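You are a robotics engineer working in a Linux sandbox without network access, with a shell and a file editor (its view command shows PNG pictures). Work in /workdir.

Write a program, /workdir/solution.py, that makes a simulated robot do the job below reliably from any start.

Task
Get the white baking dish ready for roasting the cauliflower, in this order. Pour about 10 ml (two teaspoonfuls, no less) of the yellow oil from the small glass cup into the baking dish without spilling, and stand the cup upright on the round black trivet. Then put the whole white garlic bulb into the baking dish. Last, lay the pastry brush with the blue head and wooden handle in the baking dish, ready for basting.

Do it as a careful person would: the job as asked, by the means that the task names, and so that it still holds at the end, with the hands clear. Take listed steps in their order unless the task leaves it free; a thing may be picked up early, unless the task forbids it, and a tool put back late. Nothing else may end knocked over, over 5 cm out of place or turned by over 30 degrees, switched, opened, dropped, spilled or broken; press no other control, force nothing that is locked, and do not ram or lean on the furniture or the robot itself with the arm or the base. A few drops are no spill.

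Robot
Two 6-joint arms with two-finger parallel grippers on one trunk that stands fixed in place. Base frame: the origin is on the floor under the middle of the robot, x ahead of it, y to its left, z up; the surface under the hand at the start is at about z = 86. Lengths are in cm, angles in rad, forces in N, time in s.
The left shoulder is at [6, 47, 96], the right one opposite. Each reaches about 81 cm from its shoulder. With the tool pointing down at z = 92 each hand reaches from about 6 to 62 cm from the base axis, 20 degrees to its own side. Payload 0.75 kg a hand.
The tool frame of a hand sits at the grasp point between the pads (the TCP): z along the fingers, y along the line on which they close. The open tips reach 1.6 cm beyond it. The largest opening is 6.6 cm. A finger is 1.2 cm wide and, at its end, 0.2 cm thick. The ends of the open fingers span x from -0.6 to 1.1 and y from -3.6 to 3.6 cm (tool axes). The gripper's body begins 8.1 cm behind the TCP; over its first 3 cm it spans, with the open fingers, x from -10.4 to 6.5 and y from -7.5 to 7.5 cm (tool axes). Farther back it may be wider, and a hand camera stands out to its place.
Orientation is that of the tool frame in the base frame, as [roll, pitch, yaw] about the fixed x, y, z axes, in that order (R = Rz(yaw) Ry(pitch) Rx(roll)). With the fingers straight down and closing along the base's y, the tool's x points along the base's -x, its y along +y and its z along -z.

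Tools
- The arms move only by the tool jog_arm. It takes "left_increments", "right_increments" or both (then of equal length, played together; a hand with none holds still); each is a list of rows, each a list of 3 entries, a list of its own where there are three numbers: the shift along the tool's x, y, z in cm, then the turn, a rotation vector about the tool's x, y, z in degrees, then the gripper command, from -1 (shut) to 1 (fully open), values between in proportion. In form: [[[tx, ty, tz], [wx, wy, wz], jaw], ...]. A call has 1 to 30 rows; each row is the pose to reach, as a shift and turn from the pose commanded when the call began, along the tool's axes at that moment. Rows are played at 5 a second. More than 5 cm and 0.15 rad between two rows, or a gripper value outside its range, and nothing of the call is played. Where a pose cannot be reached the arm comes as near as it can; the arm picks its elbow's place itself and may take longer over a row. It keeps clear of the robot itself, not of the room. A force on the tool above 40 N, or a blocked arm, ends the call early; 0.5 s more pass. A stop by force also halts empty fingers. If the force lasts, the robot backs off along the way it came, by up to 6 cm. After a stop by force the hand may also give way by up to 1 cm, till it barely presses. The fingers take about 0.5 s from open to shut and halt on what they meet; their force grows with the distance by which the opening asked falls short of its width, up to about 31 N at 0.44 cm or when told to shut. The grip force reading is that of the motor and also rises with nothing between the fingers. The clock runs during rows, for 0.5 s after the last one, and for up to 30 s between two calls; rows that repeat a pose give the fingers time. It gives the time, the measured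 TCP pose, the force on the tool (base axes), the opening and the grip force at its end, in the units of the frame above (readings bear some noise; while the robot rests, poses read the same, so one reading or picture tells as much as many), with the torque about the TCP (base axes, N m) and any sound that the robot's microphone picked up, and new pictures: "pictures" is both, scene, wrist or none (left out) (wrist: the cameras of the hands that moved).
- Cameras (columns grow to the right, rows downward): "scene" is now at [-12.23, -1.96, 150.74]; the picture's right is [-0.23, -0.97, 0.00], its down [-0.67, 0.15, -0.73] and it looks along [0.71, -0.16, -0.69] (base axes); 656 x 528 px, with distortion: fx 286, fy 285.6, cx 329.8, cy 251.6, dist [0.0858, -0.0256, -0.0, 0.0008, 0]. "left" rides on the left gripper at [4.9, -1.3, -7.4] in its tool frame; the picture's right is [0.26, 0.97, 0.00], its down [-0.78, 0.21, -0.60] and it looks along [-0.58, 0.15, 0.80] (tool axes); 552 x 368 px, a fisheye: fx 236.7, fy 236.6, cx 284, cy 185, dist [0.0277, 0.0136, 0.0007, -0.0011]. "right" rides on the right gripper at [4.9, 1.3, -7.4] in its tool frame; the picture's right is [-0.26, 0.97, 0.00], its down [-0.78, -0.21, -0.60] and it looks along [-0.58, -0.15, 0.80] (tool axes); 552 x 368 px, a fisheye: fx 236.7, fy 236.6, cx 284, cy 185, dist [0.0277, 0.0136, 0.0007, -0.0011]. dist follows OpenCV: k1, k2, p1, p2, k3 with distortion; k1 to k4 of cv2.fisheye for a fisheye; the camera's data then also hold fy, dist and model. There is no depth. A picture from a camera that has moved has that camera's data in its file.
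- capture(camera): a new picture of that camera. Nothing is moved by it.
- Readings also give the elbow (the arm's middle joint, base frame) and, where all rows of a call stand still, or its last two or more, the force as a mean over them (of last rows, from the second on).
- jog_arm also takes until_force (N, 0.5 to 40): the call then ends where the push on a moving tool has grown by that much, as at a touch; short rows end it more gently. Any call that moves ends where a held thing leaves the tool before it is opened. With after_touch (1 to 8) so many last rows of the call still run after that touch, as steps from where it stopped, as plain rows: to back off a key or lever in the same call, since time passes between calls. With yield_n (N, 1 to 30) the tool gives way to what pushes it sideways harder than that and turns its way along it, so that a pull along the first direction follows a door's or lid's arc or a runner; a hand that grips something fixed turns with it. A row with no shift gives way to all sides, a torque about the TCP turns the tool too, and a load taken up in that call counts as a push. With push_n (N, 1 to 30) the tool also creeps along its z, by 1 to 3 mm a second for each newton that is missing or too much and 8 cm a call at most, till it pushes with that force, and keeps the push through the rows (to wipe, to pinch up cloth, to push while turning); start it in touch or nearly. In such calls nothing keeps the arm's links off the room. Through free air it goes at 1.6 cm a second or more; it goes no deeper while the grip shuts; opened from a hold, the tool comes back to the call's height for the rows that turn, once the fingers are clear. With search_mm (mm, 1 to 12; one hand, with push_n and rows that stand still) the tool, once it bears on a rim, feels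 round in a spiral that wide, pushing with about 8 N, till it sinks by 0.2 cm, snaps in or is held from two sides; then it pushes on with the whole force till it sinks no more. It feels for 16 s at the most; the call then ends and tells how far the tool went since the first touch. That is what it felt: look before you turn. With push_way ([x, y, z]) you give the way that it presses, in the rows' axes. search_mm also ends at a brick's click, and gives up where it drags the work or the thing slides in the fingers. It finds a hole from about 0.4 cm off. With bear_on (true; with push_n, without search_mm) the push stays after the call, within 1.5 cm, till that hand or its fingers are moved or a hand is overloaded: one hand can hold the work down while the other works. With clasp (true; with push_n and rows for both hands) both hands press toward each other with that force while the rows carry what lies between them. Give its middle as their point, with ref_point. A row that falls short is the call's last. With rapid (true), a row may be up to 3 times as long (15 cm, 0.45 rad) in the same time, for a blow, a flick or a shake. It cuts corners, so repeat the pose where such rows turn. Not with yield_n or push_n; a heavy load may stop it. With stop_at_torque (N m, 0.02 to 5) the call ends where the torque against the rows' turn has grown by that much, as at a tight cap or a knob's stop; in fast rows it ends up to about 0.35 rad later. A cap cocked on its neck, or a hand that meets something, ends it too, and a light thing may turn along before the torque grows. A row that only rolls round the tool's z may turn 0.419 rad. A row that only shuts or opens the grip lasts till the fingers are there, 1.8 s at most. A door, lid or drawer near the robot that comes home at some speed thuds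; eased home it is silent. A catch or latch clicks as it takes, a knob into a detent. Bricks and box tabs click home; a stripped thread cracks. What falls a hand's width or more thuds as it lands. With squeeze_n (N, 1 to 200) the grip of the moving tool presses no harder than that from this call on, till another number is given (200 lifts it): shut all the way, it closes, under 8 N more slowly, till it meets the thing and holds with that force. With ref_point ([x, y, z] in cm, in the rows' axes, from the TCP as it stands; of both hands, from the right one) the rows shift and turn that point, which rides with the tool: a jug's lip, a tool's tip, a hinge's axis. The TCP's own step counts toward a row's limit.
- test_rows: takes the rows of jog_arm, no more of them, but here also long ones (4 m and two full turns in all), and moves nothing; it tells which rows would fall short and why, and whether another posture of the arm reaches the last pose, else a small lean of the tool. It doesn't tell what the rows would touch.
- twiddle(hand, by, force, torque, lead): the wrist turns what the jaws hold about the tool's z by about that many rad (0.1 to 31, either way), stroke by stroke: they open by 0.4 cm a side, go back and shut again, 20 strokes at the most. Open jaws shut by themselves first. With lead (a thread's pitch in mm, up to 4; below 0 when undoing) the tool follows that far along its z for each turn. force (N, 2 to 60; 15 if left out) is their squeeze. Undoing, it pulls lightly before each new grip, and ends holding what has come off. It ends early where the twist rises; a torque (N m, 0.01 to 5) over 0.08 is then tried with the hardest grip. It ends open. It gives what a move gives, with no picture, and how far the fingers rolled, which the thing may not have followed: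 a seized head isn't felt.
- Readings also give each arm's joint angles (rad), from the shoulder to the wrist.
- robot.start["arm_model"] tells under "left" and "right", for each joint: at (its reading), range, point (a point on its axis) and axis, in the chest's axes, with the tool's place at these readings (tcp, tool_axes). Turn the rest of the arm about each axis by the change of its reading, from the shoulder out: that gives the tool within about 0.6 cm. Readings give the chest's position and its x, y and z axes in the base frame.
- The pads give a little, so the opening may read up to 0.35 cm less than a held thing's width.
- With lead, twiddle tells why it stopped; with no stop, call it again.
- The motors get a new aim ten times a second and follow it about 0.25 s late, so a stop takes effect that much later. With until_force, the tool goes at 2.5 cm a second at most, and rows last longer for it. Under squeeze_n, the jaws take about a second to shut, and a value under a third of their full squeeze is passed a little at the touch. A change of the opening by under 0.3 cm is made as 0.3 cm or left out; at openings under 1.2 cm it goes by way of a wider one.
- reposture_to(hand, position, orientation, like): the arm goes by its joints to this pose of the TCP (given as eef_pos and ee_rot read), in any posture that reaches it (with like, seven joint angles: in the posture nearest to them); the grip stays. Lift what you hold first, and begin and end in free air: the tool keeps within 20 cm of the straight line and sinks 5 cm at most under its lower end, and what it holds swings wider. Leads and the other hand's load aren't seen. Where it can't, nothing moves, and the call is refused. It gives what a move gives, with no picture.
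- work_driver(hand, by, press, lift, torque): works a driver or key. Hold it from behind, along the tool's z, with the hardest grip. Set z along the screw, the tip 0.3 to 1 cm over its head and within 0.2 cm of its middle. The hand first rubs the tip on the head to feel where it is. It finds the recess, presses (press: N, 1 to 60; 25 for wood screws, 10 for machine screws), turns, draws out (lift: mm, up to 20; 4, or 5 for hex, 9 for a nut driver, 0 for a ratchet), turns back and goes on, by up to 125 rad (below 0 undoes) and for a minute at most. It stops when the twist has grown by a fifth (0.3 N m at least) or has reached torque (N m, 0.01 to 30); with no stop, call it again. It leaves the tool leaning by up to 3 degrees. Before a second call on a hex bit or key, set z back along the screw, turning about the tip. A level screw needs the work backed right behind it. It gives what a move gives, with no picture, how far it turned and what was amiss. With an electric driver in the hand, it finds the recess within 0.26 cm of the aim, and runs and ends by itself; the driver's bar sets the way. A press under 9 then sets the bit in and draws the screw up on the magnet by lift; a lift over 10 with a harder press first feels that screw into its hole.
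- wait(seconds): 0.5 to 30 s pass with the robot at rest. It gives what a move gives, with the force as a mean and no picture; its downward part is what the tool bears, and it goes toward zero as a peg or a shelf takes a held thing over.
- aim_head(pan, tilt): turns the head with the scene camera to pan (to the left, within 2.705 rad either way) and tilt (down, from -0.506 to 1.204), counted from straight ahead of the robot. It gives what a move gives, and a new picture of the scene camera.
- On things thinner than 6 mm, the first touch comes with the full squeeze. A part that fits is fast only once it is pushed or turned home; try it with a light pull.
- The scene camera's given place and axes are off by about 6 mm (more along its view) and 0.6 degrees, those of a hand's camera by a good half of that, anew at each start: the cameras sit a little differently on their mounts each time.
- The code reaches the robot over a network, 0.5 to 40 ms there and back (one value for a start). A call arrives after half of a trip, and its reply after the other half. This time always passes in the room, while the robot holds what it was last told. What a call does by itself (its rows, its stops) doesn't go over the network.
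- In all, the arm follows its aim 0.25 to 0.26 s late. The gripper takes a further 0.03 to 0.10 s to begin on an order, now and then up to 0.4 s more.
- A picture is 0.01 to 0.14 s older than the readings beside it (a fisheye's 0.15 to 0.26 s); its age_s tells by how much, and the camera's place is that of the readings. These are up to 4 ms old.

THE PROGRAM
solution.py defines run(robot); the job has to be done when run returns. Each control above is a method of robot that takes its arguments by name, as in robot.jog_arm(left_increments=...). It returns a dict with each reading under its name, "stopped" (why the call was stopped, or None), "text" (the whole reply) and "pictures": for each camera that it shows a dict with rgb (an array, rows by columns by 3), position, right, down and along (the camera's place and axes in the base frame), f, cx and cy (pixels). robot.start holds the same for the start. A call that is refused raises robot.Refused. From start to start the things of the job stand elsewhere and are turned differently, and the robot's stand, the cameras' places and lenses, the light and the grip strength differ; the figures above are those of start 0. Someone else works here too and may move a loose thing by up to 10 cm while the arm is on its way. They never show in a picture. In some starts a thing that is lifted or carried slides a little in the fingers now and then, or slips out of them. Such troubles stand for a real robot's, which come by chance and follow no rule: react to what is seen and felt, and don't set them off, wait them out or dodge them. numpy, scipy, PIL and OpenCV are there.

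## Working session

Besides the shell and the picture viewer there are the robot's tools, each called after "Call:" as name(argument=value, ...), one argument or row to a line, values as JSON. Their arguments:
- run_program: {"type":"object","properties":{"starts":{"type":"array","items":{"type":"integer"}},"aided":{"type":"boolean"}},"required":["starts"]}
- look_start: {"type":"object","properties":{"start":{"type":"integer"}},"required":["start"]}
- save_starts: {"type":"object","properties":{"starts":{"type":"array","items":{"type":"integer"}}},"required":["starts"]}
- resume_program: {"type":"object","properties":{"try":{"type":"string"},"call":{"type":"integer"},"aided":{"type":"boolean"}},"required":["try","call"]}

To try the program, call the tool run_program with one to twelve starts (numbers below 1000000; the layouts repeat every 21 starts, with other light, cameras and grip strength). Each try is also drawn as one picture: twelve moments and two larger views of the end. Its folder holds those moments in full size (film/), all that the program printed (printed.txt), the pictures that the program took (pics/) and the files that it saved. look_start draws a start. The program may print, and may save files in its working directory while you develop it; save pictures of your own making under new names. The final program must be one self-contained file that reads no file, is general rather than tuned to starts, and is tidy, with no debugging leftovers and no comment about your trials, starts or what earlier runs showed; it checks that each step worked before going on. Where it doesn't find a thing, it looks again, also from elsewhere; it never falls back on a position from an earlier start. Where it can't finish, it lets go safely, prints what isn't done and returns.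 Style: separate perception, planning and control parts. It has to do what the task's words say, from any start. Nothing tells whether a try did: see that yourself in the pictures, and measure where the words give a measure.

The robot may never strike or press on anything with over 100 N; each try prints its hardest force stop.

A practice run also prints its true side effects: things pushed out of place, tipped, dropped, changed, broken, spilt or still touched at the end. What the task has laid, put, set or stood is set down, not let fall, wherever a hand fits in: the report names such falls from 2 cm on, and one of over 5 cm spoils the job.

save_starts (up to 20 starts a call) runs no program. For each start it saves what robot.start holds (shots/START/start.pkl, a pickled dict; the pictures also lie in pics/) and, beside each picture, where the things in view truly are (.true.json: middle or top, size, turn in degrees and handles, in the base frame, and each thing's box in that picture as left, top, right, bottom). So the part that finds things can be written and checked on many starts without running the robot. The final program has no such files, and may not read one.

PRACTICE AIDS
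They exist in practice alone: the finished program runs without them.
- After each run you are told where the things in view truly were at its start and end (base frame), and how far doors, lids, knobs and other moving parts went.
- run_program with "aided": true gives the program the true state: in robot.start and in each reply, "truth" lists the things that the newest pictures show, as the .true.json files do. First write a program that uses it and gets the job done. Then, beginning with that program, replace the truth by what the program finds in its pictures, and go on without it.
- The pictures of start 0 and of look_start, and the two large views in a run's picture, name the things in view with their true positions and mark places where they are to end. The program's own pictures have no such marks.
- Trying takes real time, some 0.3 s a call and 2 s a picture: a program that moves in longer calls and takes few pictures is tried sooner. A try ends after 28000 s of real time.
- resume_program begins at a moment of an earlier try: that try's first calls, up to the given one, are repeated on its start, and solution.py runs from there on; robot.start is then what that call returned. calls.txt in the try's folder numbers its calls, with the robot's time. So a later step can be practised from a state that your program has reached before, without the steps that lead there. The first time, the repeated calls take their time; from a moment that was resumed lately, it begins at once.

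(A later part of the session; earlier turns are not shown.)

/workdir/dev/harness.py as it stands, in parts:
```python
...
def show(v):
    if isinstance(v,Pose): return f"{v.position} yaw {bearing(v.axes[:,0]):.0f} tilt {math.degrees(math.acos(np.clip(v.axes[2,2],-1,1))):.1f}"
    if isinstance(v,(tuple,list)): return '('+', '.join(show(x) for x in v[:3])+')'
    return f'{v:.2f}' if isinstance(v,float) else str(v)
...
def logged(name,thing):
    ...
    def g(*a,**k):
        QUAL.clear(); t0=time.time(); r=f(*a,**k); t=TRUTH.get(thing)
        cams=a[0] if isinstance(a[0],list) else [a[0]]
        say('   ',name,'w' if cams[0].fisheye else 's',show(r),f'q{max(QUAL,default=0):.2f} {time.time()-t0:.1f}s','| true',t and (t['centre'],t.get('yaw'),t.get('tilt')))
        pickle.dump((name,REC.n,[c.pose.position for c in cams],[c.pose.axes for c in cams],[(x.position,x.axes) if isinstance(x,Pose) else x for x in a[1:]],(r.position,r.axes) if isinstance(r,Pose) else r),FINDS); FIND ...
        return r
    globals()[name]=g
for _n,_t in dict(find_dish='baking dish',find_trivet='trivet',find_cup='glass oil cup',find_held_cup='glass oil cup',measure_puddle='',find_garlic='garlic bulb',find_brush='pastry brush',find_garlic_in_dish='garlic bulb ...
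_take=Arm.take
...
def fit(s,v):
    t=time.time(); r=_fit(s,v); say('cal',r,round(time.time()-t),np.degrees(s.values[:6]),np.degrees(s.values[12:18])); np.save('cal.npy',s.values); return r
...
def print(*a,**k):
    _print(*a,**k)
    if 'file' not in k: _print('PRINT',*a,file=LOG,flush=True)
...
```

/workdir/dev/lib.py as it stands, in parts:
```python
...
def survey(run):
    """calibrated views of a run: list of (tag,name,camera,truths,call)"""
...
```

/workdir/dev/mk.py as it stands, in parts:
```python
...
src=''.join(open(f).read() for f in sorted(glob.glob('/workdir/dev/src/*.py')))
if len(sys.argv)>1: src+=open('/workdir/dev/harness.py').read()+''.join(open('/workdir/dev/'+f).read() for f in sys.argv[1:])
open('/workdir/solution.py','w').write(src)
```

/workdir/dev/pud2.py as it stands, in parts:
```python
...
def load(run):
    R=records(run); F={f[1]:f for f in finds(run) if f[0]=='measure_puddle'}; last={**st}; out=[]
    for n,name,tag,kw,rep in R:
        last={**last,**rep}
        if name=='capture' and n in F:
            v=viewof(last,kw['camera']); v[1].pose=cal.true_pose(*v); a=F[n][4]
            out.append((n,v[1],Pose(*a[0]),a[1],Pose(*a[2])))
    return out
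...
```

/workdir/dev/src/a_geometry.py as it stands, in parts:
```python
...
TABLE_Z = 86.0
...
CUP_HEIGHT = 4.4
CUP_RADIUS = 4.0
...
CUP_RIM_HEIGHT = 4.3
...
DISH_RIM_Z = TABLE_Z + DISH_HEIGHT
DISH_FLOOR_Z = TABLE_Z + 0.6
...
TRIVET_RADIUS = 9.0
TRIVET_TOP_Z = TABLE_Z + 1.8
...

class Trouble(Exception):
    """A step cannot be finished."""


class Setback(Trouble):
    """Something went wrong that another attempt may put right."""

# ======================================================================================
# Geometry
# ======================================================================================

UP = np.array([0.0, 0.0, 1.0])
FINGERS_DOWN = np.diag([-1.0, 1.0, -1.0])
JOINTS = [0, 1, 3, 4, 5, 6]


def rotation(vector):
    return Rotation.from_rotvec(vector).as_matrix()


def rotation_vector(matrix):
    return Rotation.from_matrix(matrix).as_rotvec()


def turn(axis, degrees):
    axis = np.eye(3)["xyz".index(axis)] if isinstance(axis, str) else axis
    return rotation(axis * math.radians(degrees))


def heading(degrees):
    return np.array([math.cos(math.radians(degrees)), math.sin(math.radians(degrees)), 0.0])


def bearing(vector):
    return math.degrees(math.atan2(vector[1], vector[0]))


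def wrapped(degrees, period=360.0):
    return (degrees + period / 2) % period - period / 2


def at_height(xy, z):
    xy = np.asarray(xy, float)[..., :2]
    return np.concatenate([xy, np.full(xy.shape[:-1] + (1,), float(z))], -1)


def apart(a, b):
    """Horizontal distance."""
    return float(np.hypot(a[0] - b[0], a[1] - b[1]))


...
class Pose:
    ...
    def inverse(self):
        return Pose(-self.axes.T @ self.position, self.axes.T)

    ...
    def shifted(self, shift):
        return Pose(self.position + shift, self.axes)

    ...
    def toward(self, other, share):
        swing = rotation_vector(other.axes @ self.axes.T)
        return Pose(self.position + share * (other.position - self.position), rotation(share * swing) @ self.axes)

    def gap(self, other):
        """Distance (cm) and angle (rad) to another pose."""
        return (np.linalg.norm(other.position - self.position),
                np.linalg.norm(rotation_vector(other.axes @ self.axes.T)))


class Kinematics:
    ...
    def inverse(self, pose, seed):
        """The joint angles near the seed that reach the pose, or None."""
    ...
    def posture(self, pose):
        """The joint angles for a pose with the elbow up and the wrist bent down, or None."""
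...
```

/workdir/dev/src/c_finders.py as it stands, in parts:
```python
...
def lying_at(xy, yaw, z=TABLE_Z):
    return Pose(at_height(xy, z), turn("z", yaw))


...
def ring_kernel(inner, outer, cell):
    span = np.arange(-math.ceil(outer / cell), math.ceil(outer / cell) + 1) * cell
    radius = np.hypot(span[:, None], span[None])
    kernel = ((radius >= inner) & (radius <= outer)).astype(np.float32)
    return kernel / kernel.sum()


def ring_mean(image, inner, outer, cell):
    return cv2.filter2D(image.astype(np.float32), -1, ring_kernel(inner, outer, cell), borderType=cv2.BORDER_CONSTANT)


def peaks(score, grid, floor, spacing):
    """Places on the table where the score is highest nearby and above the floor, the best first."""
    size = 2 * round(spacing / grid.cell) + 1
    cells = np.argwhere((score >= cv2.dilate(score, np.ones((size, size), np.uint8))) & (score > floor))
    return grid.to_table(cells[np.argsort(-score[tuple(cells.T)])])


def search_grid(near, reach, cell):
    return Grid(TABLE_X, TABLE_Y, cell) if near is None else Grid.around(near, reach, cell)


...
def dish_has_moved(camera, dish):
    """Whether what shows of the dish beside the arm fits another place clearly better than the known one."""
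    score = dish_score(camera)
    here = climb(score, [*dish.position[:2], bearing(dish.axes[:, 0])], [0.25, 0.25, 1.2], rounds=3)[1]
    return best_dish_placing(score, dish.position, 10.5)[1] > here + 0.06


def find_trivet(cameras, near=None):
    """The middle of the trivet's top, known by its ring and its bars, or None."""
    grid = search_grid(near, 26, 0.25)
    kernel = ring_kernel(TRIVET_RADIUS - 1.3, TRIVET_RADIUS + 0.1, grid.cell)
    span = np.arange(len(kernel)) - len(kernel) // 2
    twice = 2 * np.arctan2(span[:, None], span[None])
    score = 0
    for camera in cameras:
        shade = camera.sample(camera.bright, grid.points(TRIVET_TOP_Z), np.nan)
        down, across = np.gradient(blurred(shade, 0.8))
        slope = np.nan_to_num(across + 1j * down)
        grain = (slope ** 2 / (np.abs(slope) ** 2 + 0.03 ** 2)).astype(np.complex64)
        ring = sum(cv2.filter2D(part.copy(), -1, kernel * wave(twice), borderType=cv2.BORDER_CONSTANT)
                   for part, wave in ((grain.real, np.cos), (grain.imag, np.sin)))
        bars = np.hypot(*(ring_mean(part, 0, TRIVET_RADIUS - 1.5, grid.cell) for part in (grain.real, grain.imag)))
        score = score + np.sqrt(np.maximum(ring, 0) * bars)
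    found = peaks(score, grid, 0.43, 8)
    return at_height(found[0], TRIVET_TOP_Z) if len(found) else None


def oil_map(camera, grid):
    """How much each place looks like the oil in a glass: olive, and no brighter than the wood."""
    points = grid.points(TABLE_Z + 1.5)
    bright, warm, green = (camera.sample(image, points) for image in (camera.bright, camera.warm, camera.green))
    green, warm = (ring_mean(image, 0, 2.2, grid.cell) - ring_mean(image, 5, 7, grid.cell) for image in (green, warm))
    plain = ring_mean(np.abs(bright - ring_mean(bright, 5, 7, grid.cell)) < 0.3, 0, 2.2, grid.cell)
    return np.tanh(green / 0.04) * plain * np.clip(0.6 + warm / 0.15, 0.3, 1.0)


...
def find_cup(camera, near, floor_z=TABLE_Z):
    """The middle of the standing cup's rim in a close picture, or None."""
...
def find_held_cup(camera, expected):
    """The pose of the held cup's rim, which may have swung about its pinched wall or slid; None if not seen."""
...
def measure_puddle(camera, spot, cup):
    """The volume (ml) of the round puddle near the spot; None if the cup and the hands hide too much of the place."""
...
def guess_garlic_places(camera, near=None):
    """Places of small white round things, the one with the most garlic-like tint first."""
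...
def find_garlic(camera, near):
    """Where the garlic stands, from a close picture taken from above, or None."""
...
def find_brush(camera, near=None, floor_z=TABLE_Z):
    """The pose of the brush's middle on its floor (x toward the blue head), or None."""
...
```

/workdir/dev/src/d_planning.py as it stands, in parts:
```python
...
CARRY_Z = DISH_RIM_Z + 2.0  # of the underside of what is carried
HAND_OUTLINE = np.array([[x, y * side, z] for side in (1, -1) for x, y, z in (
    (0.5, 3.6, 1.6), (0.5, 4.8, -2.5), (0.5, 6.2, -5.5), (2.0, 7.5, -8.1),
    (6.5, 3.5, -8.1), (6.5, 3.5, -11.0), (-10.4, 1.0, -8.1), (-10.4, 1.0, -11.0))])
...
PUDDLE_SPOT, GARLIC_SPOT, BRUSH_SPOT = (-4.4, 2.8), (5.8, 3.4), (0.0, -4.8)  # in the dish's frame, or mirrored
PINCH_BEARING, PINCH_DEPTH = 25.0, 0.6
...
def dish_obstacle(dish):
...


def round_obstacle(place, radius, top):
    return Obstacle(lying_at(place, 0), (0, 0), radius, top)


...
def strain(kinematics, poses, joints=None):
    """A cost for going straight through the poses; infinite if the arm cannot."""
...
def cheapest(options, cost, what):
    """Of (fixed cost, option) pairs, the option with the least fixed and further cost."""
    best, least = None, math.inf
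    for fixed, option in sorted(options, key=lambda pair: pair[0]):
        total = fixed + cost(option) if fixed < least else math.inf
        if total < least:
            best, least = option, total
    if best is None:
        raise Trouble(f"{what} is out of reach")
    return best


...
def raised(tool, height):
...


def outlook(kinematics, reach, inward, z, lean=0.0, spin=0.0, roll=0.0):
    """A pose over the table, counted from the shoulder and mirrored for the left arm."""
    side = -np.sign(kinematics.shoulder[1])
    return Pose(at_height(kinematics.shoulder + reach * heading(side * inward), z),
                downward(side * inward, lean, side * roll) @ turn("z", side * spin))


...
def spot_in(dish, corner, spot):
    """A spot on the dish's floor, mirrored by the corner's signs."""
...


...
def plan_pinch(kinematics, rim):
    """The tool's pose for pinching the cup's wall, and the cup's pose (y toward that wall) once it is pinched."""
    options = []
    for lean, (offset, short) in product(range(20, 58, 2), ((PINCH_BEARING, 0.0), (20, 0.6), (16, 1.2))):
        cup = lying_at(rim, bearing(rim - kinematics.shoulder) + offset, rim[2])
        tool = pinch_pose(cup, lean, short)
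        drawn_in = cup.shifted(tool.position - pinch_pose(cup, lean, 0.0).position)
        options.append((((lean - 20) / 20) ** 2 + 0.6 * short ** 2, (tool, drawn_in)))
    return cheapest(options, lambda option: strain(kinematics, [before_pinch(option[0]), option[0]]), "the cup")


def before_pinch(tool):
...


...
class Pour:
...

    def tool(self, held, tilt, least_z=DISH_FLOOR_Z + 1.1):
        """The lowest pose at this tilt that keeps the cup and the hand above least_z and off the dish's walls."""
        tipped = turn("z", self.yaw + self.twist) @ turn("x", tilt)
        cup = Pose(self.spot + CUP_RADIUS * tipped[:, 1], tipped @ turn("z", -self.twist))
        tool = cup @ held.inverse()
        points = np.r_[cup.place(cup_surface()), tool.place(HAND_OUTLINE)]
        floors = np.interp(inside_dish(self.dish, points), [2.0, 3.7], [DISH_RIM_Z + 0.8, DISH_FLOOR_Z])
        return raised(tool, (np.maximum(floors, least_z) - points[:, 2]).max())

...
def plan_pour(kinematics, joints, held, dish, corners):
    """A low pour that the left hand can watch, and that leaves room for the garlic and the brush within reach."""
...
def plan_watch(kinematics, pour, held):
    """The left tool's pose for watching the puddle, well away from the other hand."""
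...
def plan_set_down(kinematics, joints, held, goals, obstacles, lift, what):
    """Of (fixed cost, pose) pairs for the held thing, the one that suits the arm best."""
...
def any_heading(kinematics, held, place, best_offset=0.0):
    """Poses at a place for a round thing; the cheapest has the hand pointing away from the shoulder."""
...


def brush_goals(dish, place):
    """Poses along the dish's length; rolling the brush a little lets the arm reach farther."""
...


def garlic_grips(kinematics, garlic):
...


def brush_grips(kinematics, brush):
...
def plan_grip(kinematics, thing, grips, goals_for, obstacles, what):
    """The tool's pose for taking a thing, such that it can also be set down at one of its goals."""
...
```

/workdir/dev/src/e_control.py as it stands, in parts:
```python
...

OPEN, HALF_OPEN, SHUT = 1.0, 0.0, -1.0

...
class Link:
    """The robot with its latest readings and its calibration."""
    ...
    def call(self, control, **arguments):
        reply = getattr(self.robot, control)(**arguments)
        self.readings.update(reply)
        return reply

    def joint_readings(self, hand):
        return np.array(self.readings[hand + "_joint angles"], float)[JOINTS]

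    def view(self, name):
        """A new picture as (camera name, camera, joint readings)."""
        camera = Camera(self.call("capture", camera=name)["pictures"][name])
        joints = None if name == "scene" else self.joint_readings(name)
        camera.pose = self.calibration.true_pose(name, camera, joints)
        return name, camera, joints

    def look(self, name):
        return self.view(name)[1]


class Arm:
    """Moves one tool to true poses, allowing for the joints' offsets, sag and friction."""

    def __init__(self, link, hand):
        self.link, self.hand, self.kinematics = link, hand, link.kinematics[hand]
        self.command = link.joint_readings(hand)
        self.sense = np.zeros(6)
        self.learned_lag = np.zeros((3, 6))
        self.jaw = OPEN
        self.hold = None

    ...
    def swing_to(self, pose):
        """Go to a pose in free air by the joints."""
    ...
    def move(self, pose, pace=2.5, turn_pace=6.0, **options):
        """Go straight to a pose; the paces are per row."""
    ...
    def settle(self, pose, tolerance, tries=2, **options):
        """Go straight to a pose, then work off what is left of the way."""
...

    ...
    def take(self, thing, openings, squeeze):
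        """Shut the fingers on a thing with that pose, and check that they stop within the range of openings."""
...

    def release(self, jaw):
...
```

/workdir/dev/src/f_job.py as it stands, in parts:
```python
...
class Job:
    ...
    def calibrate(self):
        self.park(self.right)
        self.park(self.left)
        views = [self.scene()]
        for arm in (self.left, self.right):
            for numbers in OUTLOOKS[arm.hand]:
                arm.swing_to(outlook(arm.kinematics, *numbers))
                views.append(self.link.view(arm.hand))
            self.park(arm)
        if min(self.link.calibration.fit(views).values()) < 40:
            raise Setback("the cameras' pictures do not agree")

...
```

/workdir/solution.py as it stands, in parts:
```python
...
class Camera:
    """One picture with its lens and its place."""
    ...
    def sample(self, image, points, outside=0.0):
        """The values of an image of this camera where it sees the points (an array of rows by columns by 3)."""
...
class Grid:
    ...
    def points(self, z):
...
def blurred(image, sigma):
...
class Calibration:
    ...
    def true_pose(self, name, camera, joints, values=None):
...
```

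```bash
cd /workdir/dev; python - <<'EOF'
def sub(f,a,b,new):
    s=open(f).read(); i=s.index(a); j=s.index(b,i) if b else len(s); open(f,'w').write(s[:i]+new+s[j:])
def rep(f,a,b):
    s=open(f).read(); assert a in s,a; open(f,'w').write(s.replace(a,b))
A,C,D,E,F='src/a_geometry.py','src/c_finders.py','src/d_planning.py','src/e_control.py','src/f_job.py'
sub(A,'class Trouble(','# =====','''class Setback(Exception):
    """Something went wrong that another attempt may put right."""


''')
rep(D,'raise Trouble(','raise Setback(')
rep(D,'least_z=DISH_FLOOR_Z + 1.1','least_z=DISH_FLOOR_Z + 1.4')
rep(D,'''    return cheapest(options, lambda option: strain(kinematics, [before_pinch(option[0]), option[0]]), "the cup")''',
'''
    def cost(option):
        tool = option[0]
        stooping = max(0.0, TABLE_Z + 3.6 - tool.place(HAND_OUTLINE[HAND_OUTLINE[:, 2] < -8])[:, 2].min())
        return strain(kinematics, [before_pinch(tool), tool]) + 0.8 * stooping

    return cheapest(options, cost, "the cup")''')
rep(D,'''def outlook(''','''def levelled(tool, held):
    """The tool turned such that what it holds is upright."""
    axis = (tool @ held).axes[:, 2]
    swing = np.cross(axis, UP)
    return Pose(tool.position, rotation(swing * math.acos(min(axis[2], 1.0)) / (np.linalg.norm(swing) + 1e-9)) @ tool.axes)


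def outlook(''')
sub(C,'def find_trivet(','def oil_map(','''def find_trivet(camera):
    """The middle of the trivet's top, known by its ring and its bars, or None."""
    grid = search_grid(None, 0, 0.25)
    down, across = np.gradient(blurred(camera.sample(camera.bright, grid.points(TRIVET_TOP_Z), np.nan), 0.8))
    slope = np.nan_to_num(across + 1j * down)
    grain = (slope ** 2 / (np.abs(slope) ** 2 + 0.03 ** 2)).astype(np.complex64)
    kernel = ring_kernel(TRIVET_RADIUS - 1.3, TRIVET_RADIUS + 0.1, grid.cell)
    span = np.arange(len(kernel)) - len(kernel) // 2
    twice = 2 * np.arctan2(span[:, None], span[None])
    ring = sum(cv2.filter2D(part.copy(), -1, kernel * wave(twice), borderType=cv2.BORDER_CONSTANT)
               for part, wave in ((grain.real, np.cos), (grain.imag, np.sin)))
    bars = np.hypot(*(ring_mean(part, 0, TRIVET_RADIUS - 1.5, grid.cell) for part in (grain.real, grain.imag)))
    found = peaks(np.sqrt(np.maximum(ring, 0) * bars), grid, 0.43, 8)
    return at_height(found[0], TRIVET_TOP_Z) if len(found) else None


''')
rep(E,'''        reply = getattr(self.robot, control)(**arguments)
''','''        try:
            reply = getattr(self.robot, control)(**arguments)
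        except self.robot.Refused as refusal:
            raise Setback(f"the robot refused {control}: {refusal}") from refusal
''')
rep(E,'OPEN, HALF_OPEN, SHUT = 1.0, 0.0, -1.0','OPEN, HALF_OPEN, SHUT = 1.0, 0.15, -1.0')
open(F,'w').write('''

# ======================================================================================
# The job
# ======================================================================================

OIL_AIM, OIL_ENOUGH = 12.0, 11.5  # ml; over the 10 that are asked for by what the measure can be off
OIL_PER_DEGREE = 0.85
FIRST_TILT, LAST_TILT = 28.0, 90.0
ATTEMPTS = 5
HEAD_PANS, HEAD_TILT = (-0.1, -0.55, 0.35), 0.8
PARKING = {"right": (28, -20, 112), "left": (28, -5, 112)}
OUTLOOKS = {
    "left": [(34, 25, 109), (40, 25, 101, 0, 50), (40, 30, 101, 0, -50), (46, 40, 104, -15),
             (46, 35, 102, 25, 0, 20), (38, 30, 102, 10, 0, -20)],
    "right": [(35, 10, 110), (42, 15, 102, 0, 50), (42, 8, 102, 0, -50), (46, 25, 106, -15), (54, 28, 101, 5),
              (60, 22, 100, 28, 0, -20), (57, 15, 100, 25, 0, 20), (56, 12, 100, 10)]}


class Job:
    def __init__(self, robot):
        self.link = Link(robot)
        self.right, self.left = Arm(self.link, "right"), Arm(self.link, "left")
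        self.pan = self.dish = self.trivet = None
        self.corners = list(product((1, -1), repeat=2))  # where in the dish the oil may go; only one once it is chosen

    # ---- looking

    def park(self, arm):
        pose = outlook(arm.kinematics, *PARKING[arm.hand])
        if arm.pose.gap(pose)[0] > 3:
            arm.swing_to(pose)

    def scene(self, pan=HEAD_PANS[0]):
        if pan != self.pan:
            self.link.call("aim_head", pan=pan, tilt=HEAD_TILT)
            self.pan = pan
        return self.link.look("scene")

    def viewpoints(self, arm=None):
        """Pictures from ever other places; an arm that is free first gets out of the way and then looks too."""
        if arm:
            self.park(arm)
        for pan in HEAD_PANS:
            yield self.scene(pan)
        for numbers in OUTLOOKS[arm.hand] if arm else ():
            arm.swing_to(outlook(arm.kinematics, *numbers))
            yield self.link.look(arm.hand)

    def seek(self, what, find, arm=None):
        for camera in self.viewpoints(arm):
            found = find(camera)
            if found is not None:
                return found
        raise Setback(f"{what} is nowhere to be seen")

    def seek_closely(self, what, guess, closer, find):
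        """Look with the right hand's camera at each place that a picture from afar suggests."""
        def confirmed(camera):
            for place in guess(camera)[:2]:
                pose = closer(self.right.kinematics, place)
                if self.right.kinematics.posture(pose) is not None:
                    self.right.swing_to(pose)
                    found = find(self.link.look("right"), place)
                    if found is not None:
                        return found
            return None

        return self.seek(what, confirmed, self.right)

    def calibrate(self):
        self.park(self.right)
        self.park(self.left)
        views = [("scene", self.scene(), None)]
        for arm in (self.left, self.right):
            for numbers in OUTLOOKS[arm.hand]:
                arm.swing_to(outlook(arm.kinematics, *numbers))
                views.append((arm.hand, self.link.look(arm.hand), self.link.joint_readings(arm.hand)))
            self.park(arm)
        if min(self.link.calibration.fit(views).values()) < 40:
            raise Setback("the cameras' pictures do not agree")

    def locate_dish(self, arm=None):
        """Find the dish anew, without swapping its ends. Tells whether it has been moved."""
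        known, self.dish = self.dish, self.seek("the baking dish", find_dish, arm)
        if known is None:
            return True
        swing = wrapped(bearing(self.dish.axes[:, 0]) - bearing(known.axes[:, 0]), 180)
        self.dish = Pose(self.dish.position, turn("z", swing) @ known.axes)
        return apart(self.dish.position, known.position) > 1.0 or abs(swing) > 5

    def bring_over_dish(self, arm, plan):
        """Carry the held thing to the tool pose that plan() gives; if the dish is moved meanwhile, go back and look."""
        start, doubtful = arm.pose, True
        for _ in range(ATTEMPTS):
            hover, goal = plan()
            arm.settle(hover, 0.5, pace=2.0)
            if not doubtful or not dish_has_moved(self.scene(), self.dish):
                return goal
            arm.move(start, pace=2.0)
            doubtful = self.locate_dish()
        raise Setback("the dish does not stay in its place")

    # ---- the oil

    def take_cup(self):
        arm = self.right
        arm.jaw = HALF_OPEN
        self.locate_dish(arm)
        self.trivet = self.seek("the trivet", find_trivet, arm)
        rim = self.seek_closely("the oil cup", guess_cup_places, cup_outlook, find_cup)
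        tool, cup = plan_pinch(arm.kinematics, rim)
        arm.move(before_pinch(tool))
        seen = find_cup(self.link.look("right"), rim)
        if seen is None or apart(seen, rim) > 1.5:
            raise Setback("the cup is no longer where it was")
        shift = (seen - rim) * [1, 1, 0.5]
        cup, tool = cup.shifted(shift), tool.shifted(shift)
        arm.move(tool.toward(before_pinch(tool), 0.4), pace=1.0)
        arm.settle(tool, 0.3, tries=1, pace=0.7)
        arm.take(cup, (0.08, 1.6), 200)
        arm.move(before_pinch(tool).shifted((CARRY_Z - TABLE_Z - 3) * UP), pace=1.0)
        self.look_at_held_cup()

    def look_at_held_cup(self, slack=0.0):
        """Measure how the cup hangs in the fingers; changes within the slack (rad) are taken for noise."""
        arm, camera = self.right, self.link.look("right")
        expected = arm.pose @ arm.hold.held
        rim = find_held_cup(camera, expected)

    def poured(self, pour):
        """The oil in the dish (ml), as the left hand or else the head sees it."""
        for name in ("left", "scene"):
            volume = measure_puddle(self.link.look(name), pour.spot, self.right.pose @ self.right.hold.held)
            if volume is not None:
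                return volume
        raise Setback("the oil in the dish cannot be seen")

    def pour_oil(self):
        arm = self.right
        self.take_cup()

        def plan():
            pour = plan_pour(self.link.kinematics, arm.joints, arm.hold.held, self.dish, self.corners)
            return pour.tool(arm.hold.held, 0, CARRY_Z), pour

        pour = self.bring_over_dish(arm, plan)
        self.corners = [pour.corner]
        self.look_at_held_cup()
        self.left.swing_to(plan_watch(self.left.kinematics, pour, arm.hold.held))
        tilt, volume = FIRST_TILT, self.poured(pour)
        while volume < OIL_ENOUGH - 0.5:
            if tilt >= LAST_TILT:
                raise Setback(f"the cup gave only {volume:.0f} ml")
            tilt = self.tip_cup(pour, tilt)
            volume = self.poured(pour)
        print(f"Poured about {volume:.1f} ml.")
        self.park(self.left)

    def tip_cup(self, pour, tilt):
        """Lower the cup into the dish, tip it on from this tilt till the puddle is large enough, and raise it again."""
        arm = self.right
        arm.move(pour.tool(arm.hold.held, FIRST_TILT, DISH_RIM_Z + 0.8), turn_pace=4.0)
        arm.move(pour.tool(arm.hold.held, FIRST_TILT), pace=1.0)
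        self.look_at_held_cup(slack=0.12)
        volume = self.poured(pour)
        while volume < OIL_ENOUGH and tilt < LAST_TILT:
            tilt += np.clip((OIL_AIM - volume) / OIL_PER_DEGREE, 1.0, 3.0)
            arm.move(pour.tool(arm.hold.held, tilt), turn_pace=2.0, hold=12)
            volume = self.poured(pour)
        arm.move(pour.tool(arm.hold.held, FIRST_TILT), turn_pace=4.0)
        arm.move(pour.tool(arm.hold.held, FIRST_TILT - 8, DISH_RIM_Z + 0.8), pace=1.0)
        arm.move(pour.tool(arm.hold.held, 0, CARRY_Z), turn_pace=4.0)
        return tilt

    def stand_cup(self):
        arm, lift = self.right, CARRY_Z - TRIVET_TOP_Z
        if not arm.hold:
            self.take_cup()
        obstacles = [dish_obstacle(self.dish)]
        obstacles += [round_obstacle(place, 3.0, TABLE_Z + 5.2) for place in guess_garlic_places(self.scene())[:1]]
        for _ in range(ATTEMPTS):
            goals = any_heading(arm.kinematics, arm.hold.held, self.trivet + CUP_RIM_HEIGHT * UP, PINCH_BEARING)
            goal = plan_set_down(arm.kinematics, arm.joints, arm.hold.held, goals, obstacles, lift, "the trivet")
            arm.move(raised(goal, lift) @ arm.hold.held.inverse(), pace=2.0)
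            self.look_at_held_cup()
            find_trivet(self.link.look("right"))
            known, self.trivet = self.trivet, self.seek("the trivet", find_trivet)
            if apart(known, self.trivet) < 2.0:
                break
        arm.move(raised(goal, 1.2) @ arm.hold.held.inverse(), pace=1.2)
        self.look_at_held_cup()
        arm.move(raised(goal, -0.15) @ arm.hold.held.inverse(), pace=0.5)
        arm.release(HALF_OPEN)
        arm.move(before_pinch(arm.pose), pace=1.0)
        find_cup(self.link.look("right"), goal.position, TRIVET_TOP_Z)
        arm.move(raised(arm.pose, 6))
        find_cup(self.link.look("right"), goal.position, TRIVET_TOP_Z)

    # ---- the garlic and the brush

    def lay_in_dish(self, arm, spot, goals_at, jaw):
        lift = CARRY_Z - DISH_FLOOR_Z
        arm.move(raised(arm.hold.origin, CARRY_Z - TABLE_Z), pace=1.2)
        self.link.look(arm.hand)

        def plan():
            goals = goals_at(arm.hold.held, spot_in(self.dish, self.corners[0], spot))
            goal = plan_set_down(arm.kinematics, arm.joints, arm.hold.held, goals, [], lift, "the dish")
            return raised(goal, lift) @ arm.hold.held.inverse(), goal

        tool = self.bring_over_dish(arm, plan) @ arm.hold.held.inverse()
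        self.link.look(arm.hand)
        arm.move(raised(tool, 1.5), pace=1.2)
        arm.move(raised(tool, 0.1), pace=0.6)
        arm.release(jaw)
        arm.move(raised(arm.pose, lift + 1), pace=1.2)
        self.link.look(arm.hand)

    def put_garlic(self):
        arm = self.right
        arm.jaw = OPEN
        self.locate_dish(arm)
        place = self.seek_closely("the garlic", guess_garlic_places, top_outlook, find_garlic)
        garlic = lying_at(place, 0)

        def goals_at(held, spot):
            return any_heading(arm.kinematics, held, spot)

        obstacles = [dish_obstacle(self.dish), round_obstacle(self.trivet, TRIVET_RADIUS, TRIVET_TOP_Z),
                     round_obstacle(self.trivet, CUP_RADIUS, TRIVET_TOP_Z + CUP_HEIGHT)]
        tool = plan_grip(arm.kinematics, garlic, garlic_grips(arm.kinematics, garlic),
                         lambda held: goals_at(held, spot_in(self.dish, self.corners[0], GARLIC_SPOT)), obstacles, "the garlic")
        arm.move(raised(tool, 6))
        seen = find_garlic(self.link.look("right"), place)
        if seen is None or apart(seen, place) > 1.5:
            raise Setback("the garlic is no longer where it was")
        garlic, tool = garlic.shifted(seen - place), tool.shifted(seen - place)
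        arm.settle(raised(tool, 3), 0.25, pace=1.2)
        arm.move(tool, pace=0.8)
        arm.take(garlic, (4.0, 6.3), 20)
        self.lay_in_dish(arm, GARLIC_SPOT, goals_at, OPEN)
        self.park(arm)

    def lay_brush(self):
        arm = self.left
        arm.jaw = HALF_OPEN
        self.locate_dish(arm)
        brush = self.seek("the brush", find_brush, arm)

        def goals_at(held, spot):
            return brush_goals(self.dish, spot)

        tool = plan_grip(arm.kinematics, brush, brush_grips(arm.kinematics, brush),
                         lambda held: goals_at(held, spot_in(self.dish, self.corners[0], BRUSH_SPOT)),
                         [dish_obstacle(self.dish)], "the brush")
        arm.swing_to(raised(tool, 12))
        arm.move(raised(tool, 6))
        seen = find_brush(self.link.look("left"), brush.position)
        if seen is None or apart(seen.position, brush.position) > 2.5:
            raise Setback("the brush is no longer where it was")
        tool = seen @ brush.inverse() @ tool
        arm.settle(raised(tool, 2), 0.25, pace=1.2)
        arm.settle(tool, 0.25, tries=1, pace=0.6)
        arm.take(seen, (0.7, 3.0), 200)
        self.lay_in_dish(arm, BRUSH_SPOT, goals_at, -0.1)
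        self.park(arm)
        self.scene()

    # ---- setbacks

    def let_go(self, arm):
        """Put back what the hand holds, open it and lift it clear."""
        if arm.hold:
            origin = arm.hold.origin
            above, upright = raised(origin, CARRY_Z - TABLE_Z), levelled(arm.pose, arm.hold.held)
            arm.move(raised(upright, above.position[2] - upright.position[2]), pace=1.2, turn_pace=4.0)
            arm.move(above, pace=2.0)
            arm.move(origin, pace=0.8)
        if arm.jaw == SHUT:
            arm.release(OPEN if arm.opening > 2.5 else HALF_OPEN)
        if arm.pose.position[2] < TABLE_Z + 12:
            arm.move(raised(arm.pose, TABLE_Z + 13 - arm.pose.position[2]), pace=1.2)

    def clear_hands(self):
        for arm in (self.left, self.right):
            self.let_go(arm)
            self.park(arm)

    def persist(self, step):
        """Try a step till it works, each time after a setback with the hands cleared. Tells whether it did."""
        for attempt in range(ATTEMPTS):
            try:
                if attempt:
                    self.clear_hands()
                step()
                return True
            except Setback as setback:
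                print(f"Setback: {setback}.")
        return False


def run(robot):
    job = Job(robot)
    steps = {"calibrate the cameras": job.calibrate,
             "pour the oil into the dish": job.pour_oil,
             "stand the cup on the trivet": job.stand_cup,
             "put the garlic into the dish": job.put_garlic,
             "lay the brush in the dish": job.lay_brush}
    for index, step in enumerate(steps.values()):
        if not job.persist(step):
            job.persist(job.clear_hands)
            print("Not done: " + "; ".join(list(steps)[index:]) + ".")
            return
    print("Done.")
''')
sub(E,'    def view(self, name):','\n\nclass Arm:','''    def look(self, name):
        """A new picture, with the camera's true place."""
        camera = Camera(self.call("capture", camera=name)["pictures"][name])
        camera.pose = self.calibration.true_pose(name, camera, None if name == "scene" else self.joint_readings(name))
        return camera
''')
rep('harness.py',"find_held_brush='pastry brush')","find_held_brush='pastry brush',dish_has_moved='baking dish')")
rep('harness.py',"(r.position,r.axes) if isinstance(r,Pose) else r)","(r.position,r.axes) if isinstance(r,Pose) else r)")
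rep('harness.py',"'| true',t and (t['centre'],t.get('yaw'),t.get('tilt')))","'| true',t and (t['centre'],t.get('yaw'),t.get('tilt')),'cup '+show(a[2]) if name=='measure_puddle' else '')")
rep('harness.py',"measure_puddle=''","measure_puddle='glass oil cup'")
EOF
python mk.py x_none.py; python -m pyflakes ../solution.py | head; cat > t.py <<'EOF'
from pud2 import *
for run in ('024_start15','025_start15'):
    print([ (lambda v: v if v is None else round(v,1))(measure_puddle(c,spot,cup)) for n,c,dish,spot,cup in load(run)])
for r in ('016_start0','016_start3','016_start15'):
    for tag,name,c,T,n in survey(r):
        if name=='scene' and n>40:
            d=T['baking dish']; dish=lying_at(d['centre'],d['yaw']); t0=time.time()
            print(r,n,int(dish_has_moved(c,dish)),[int(dish_has_moved(c,dish.shifted(dd*heading(a)))) for dd in (2,4) for a in (0,90,180,270)],round(time.time()-t0,1)) if n in (51,52,55,108,130) else 0
EOF
python t.py; python tp.py | cut -c1-60
```

```text
[0.0, np.float64(2.8), np.float64(8.2), np.float64(10.4), np.float64(12.5), np.float64(14.1), np.float64(15.8), np.float64(19.0), np.float64(20.9), np.float64(21.2), np.float64(21.1), np.float64(20.7), np.float64(21.8), np.float64(21.6), np.float64(20.8), np.float64(21.1)]
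[0.0, np.float64(7.4), np.float64(15.8), np.float64(24.0), np.float64(24.2), np.float64(24.7)]
016_start0 51 0 [1, 0, 1, 1, 1, 1, 1, 1] 2.4
016_start3 51 0 [1, 1, 1, 1, 1, 1, 1, 1] 2.3
016_start3 55 0 [1, 1, 1, 1, 1, 1, 1, 1] 2.3
016_start15 52 0 [1, 1, 0, 1, 1, 1, 1, 1] 2.3
016_start15 55 0 [1, 1, 0, 1, 1, 1, 1, 1] 2.3
016_start15 108 0 [1, 0, 0, 1, 1, 1, 1, 1] 2.3
016_start15 130 0 [1, 1, 0, 1, 1, 1, 1, 1] 2.4
0 d 74.6 lean 50 short 0.6 q3 0.71 low 89.4 | dish -171 (1, 
1 d 72.4 lean 46 short 0.6 q3 0.87 low 90.1 | dish -90 (1, 1
2 d 72.3 lean 44 short 0.6 q3 0.83 low 90.5 | dish -101 (1, 
3 d 71.3 lean 42 short 0.0 q3 0.84 low 90.8 | dish -86 (1, 1
4 d 74.4 lean 50 short 0.6 q3 0.75 low 89.4 | dish -174 (1, 
5 d 71.7 lean 44 short 0.0 q3 0.84 low 90.5 | dish 113 (-1, 
6 d 75.5 lean 50 short 1.3 q3 0.66 low 89.4 | dish 0 (-1, -1
7 d 67.5 lean 28 short 0.0 q3 0.84 low 93.2 | dish 1 (-1, -1
8 d 71.3 lean 42 short 0.0 q3 0.84 low 90.8 | dish 174 (1, 1
9 d 75.7 lean 50 short 1.3 q3 0.63 low 89.4 | dish 173 (1, 1
10 d 67.4 lean 28 short 0.0 q3 0.86 low 93.2 | dish -2 (-1, 
11 d 72.7 lean 46 short 0.6 q3 0.84 low 90.1 | dish -89 (-1,
12 d 68.7 lean 32 short 0.0 q3 0.84 low 92.6 | dish 87 (-1, 
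13 d 73.6 lean 50 short 0.6 q3 0.83 low 89.4 | dish -90 (1, 
14 d 76.1 lean 52 short 1.3 q3 0.63 low 89.1 | dish -90 (1, 
15 d 66.8 lean 26 short 0.0 q3 0.85 low 93.6 | dish -179 (1,
16 d 69.9 lean 36 short 0.0 q3 0.84 low 91.9 | dish -83 (1, 
17 d 68.9 lean 34 short 0.0 q3 0.88 low 92.2 | dish -107 (1,
18 d 77.1 lean 54 short 1.4 q3 0.50 low 88.7 | dish 99 (1, -
19 d 65.6 lean 24 short 0.0 q3 0.90 low 93.9 | dish 1 (-1, -
20 d 69.1 lean 34 short 0.0 q3 0.86 low 92.2 | dish -167 (1,
python3.13: No module named pyflakes
```

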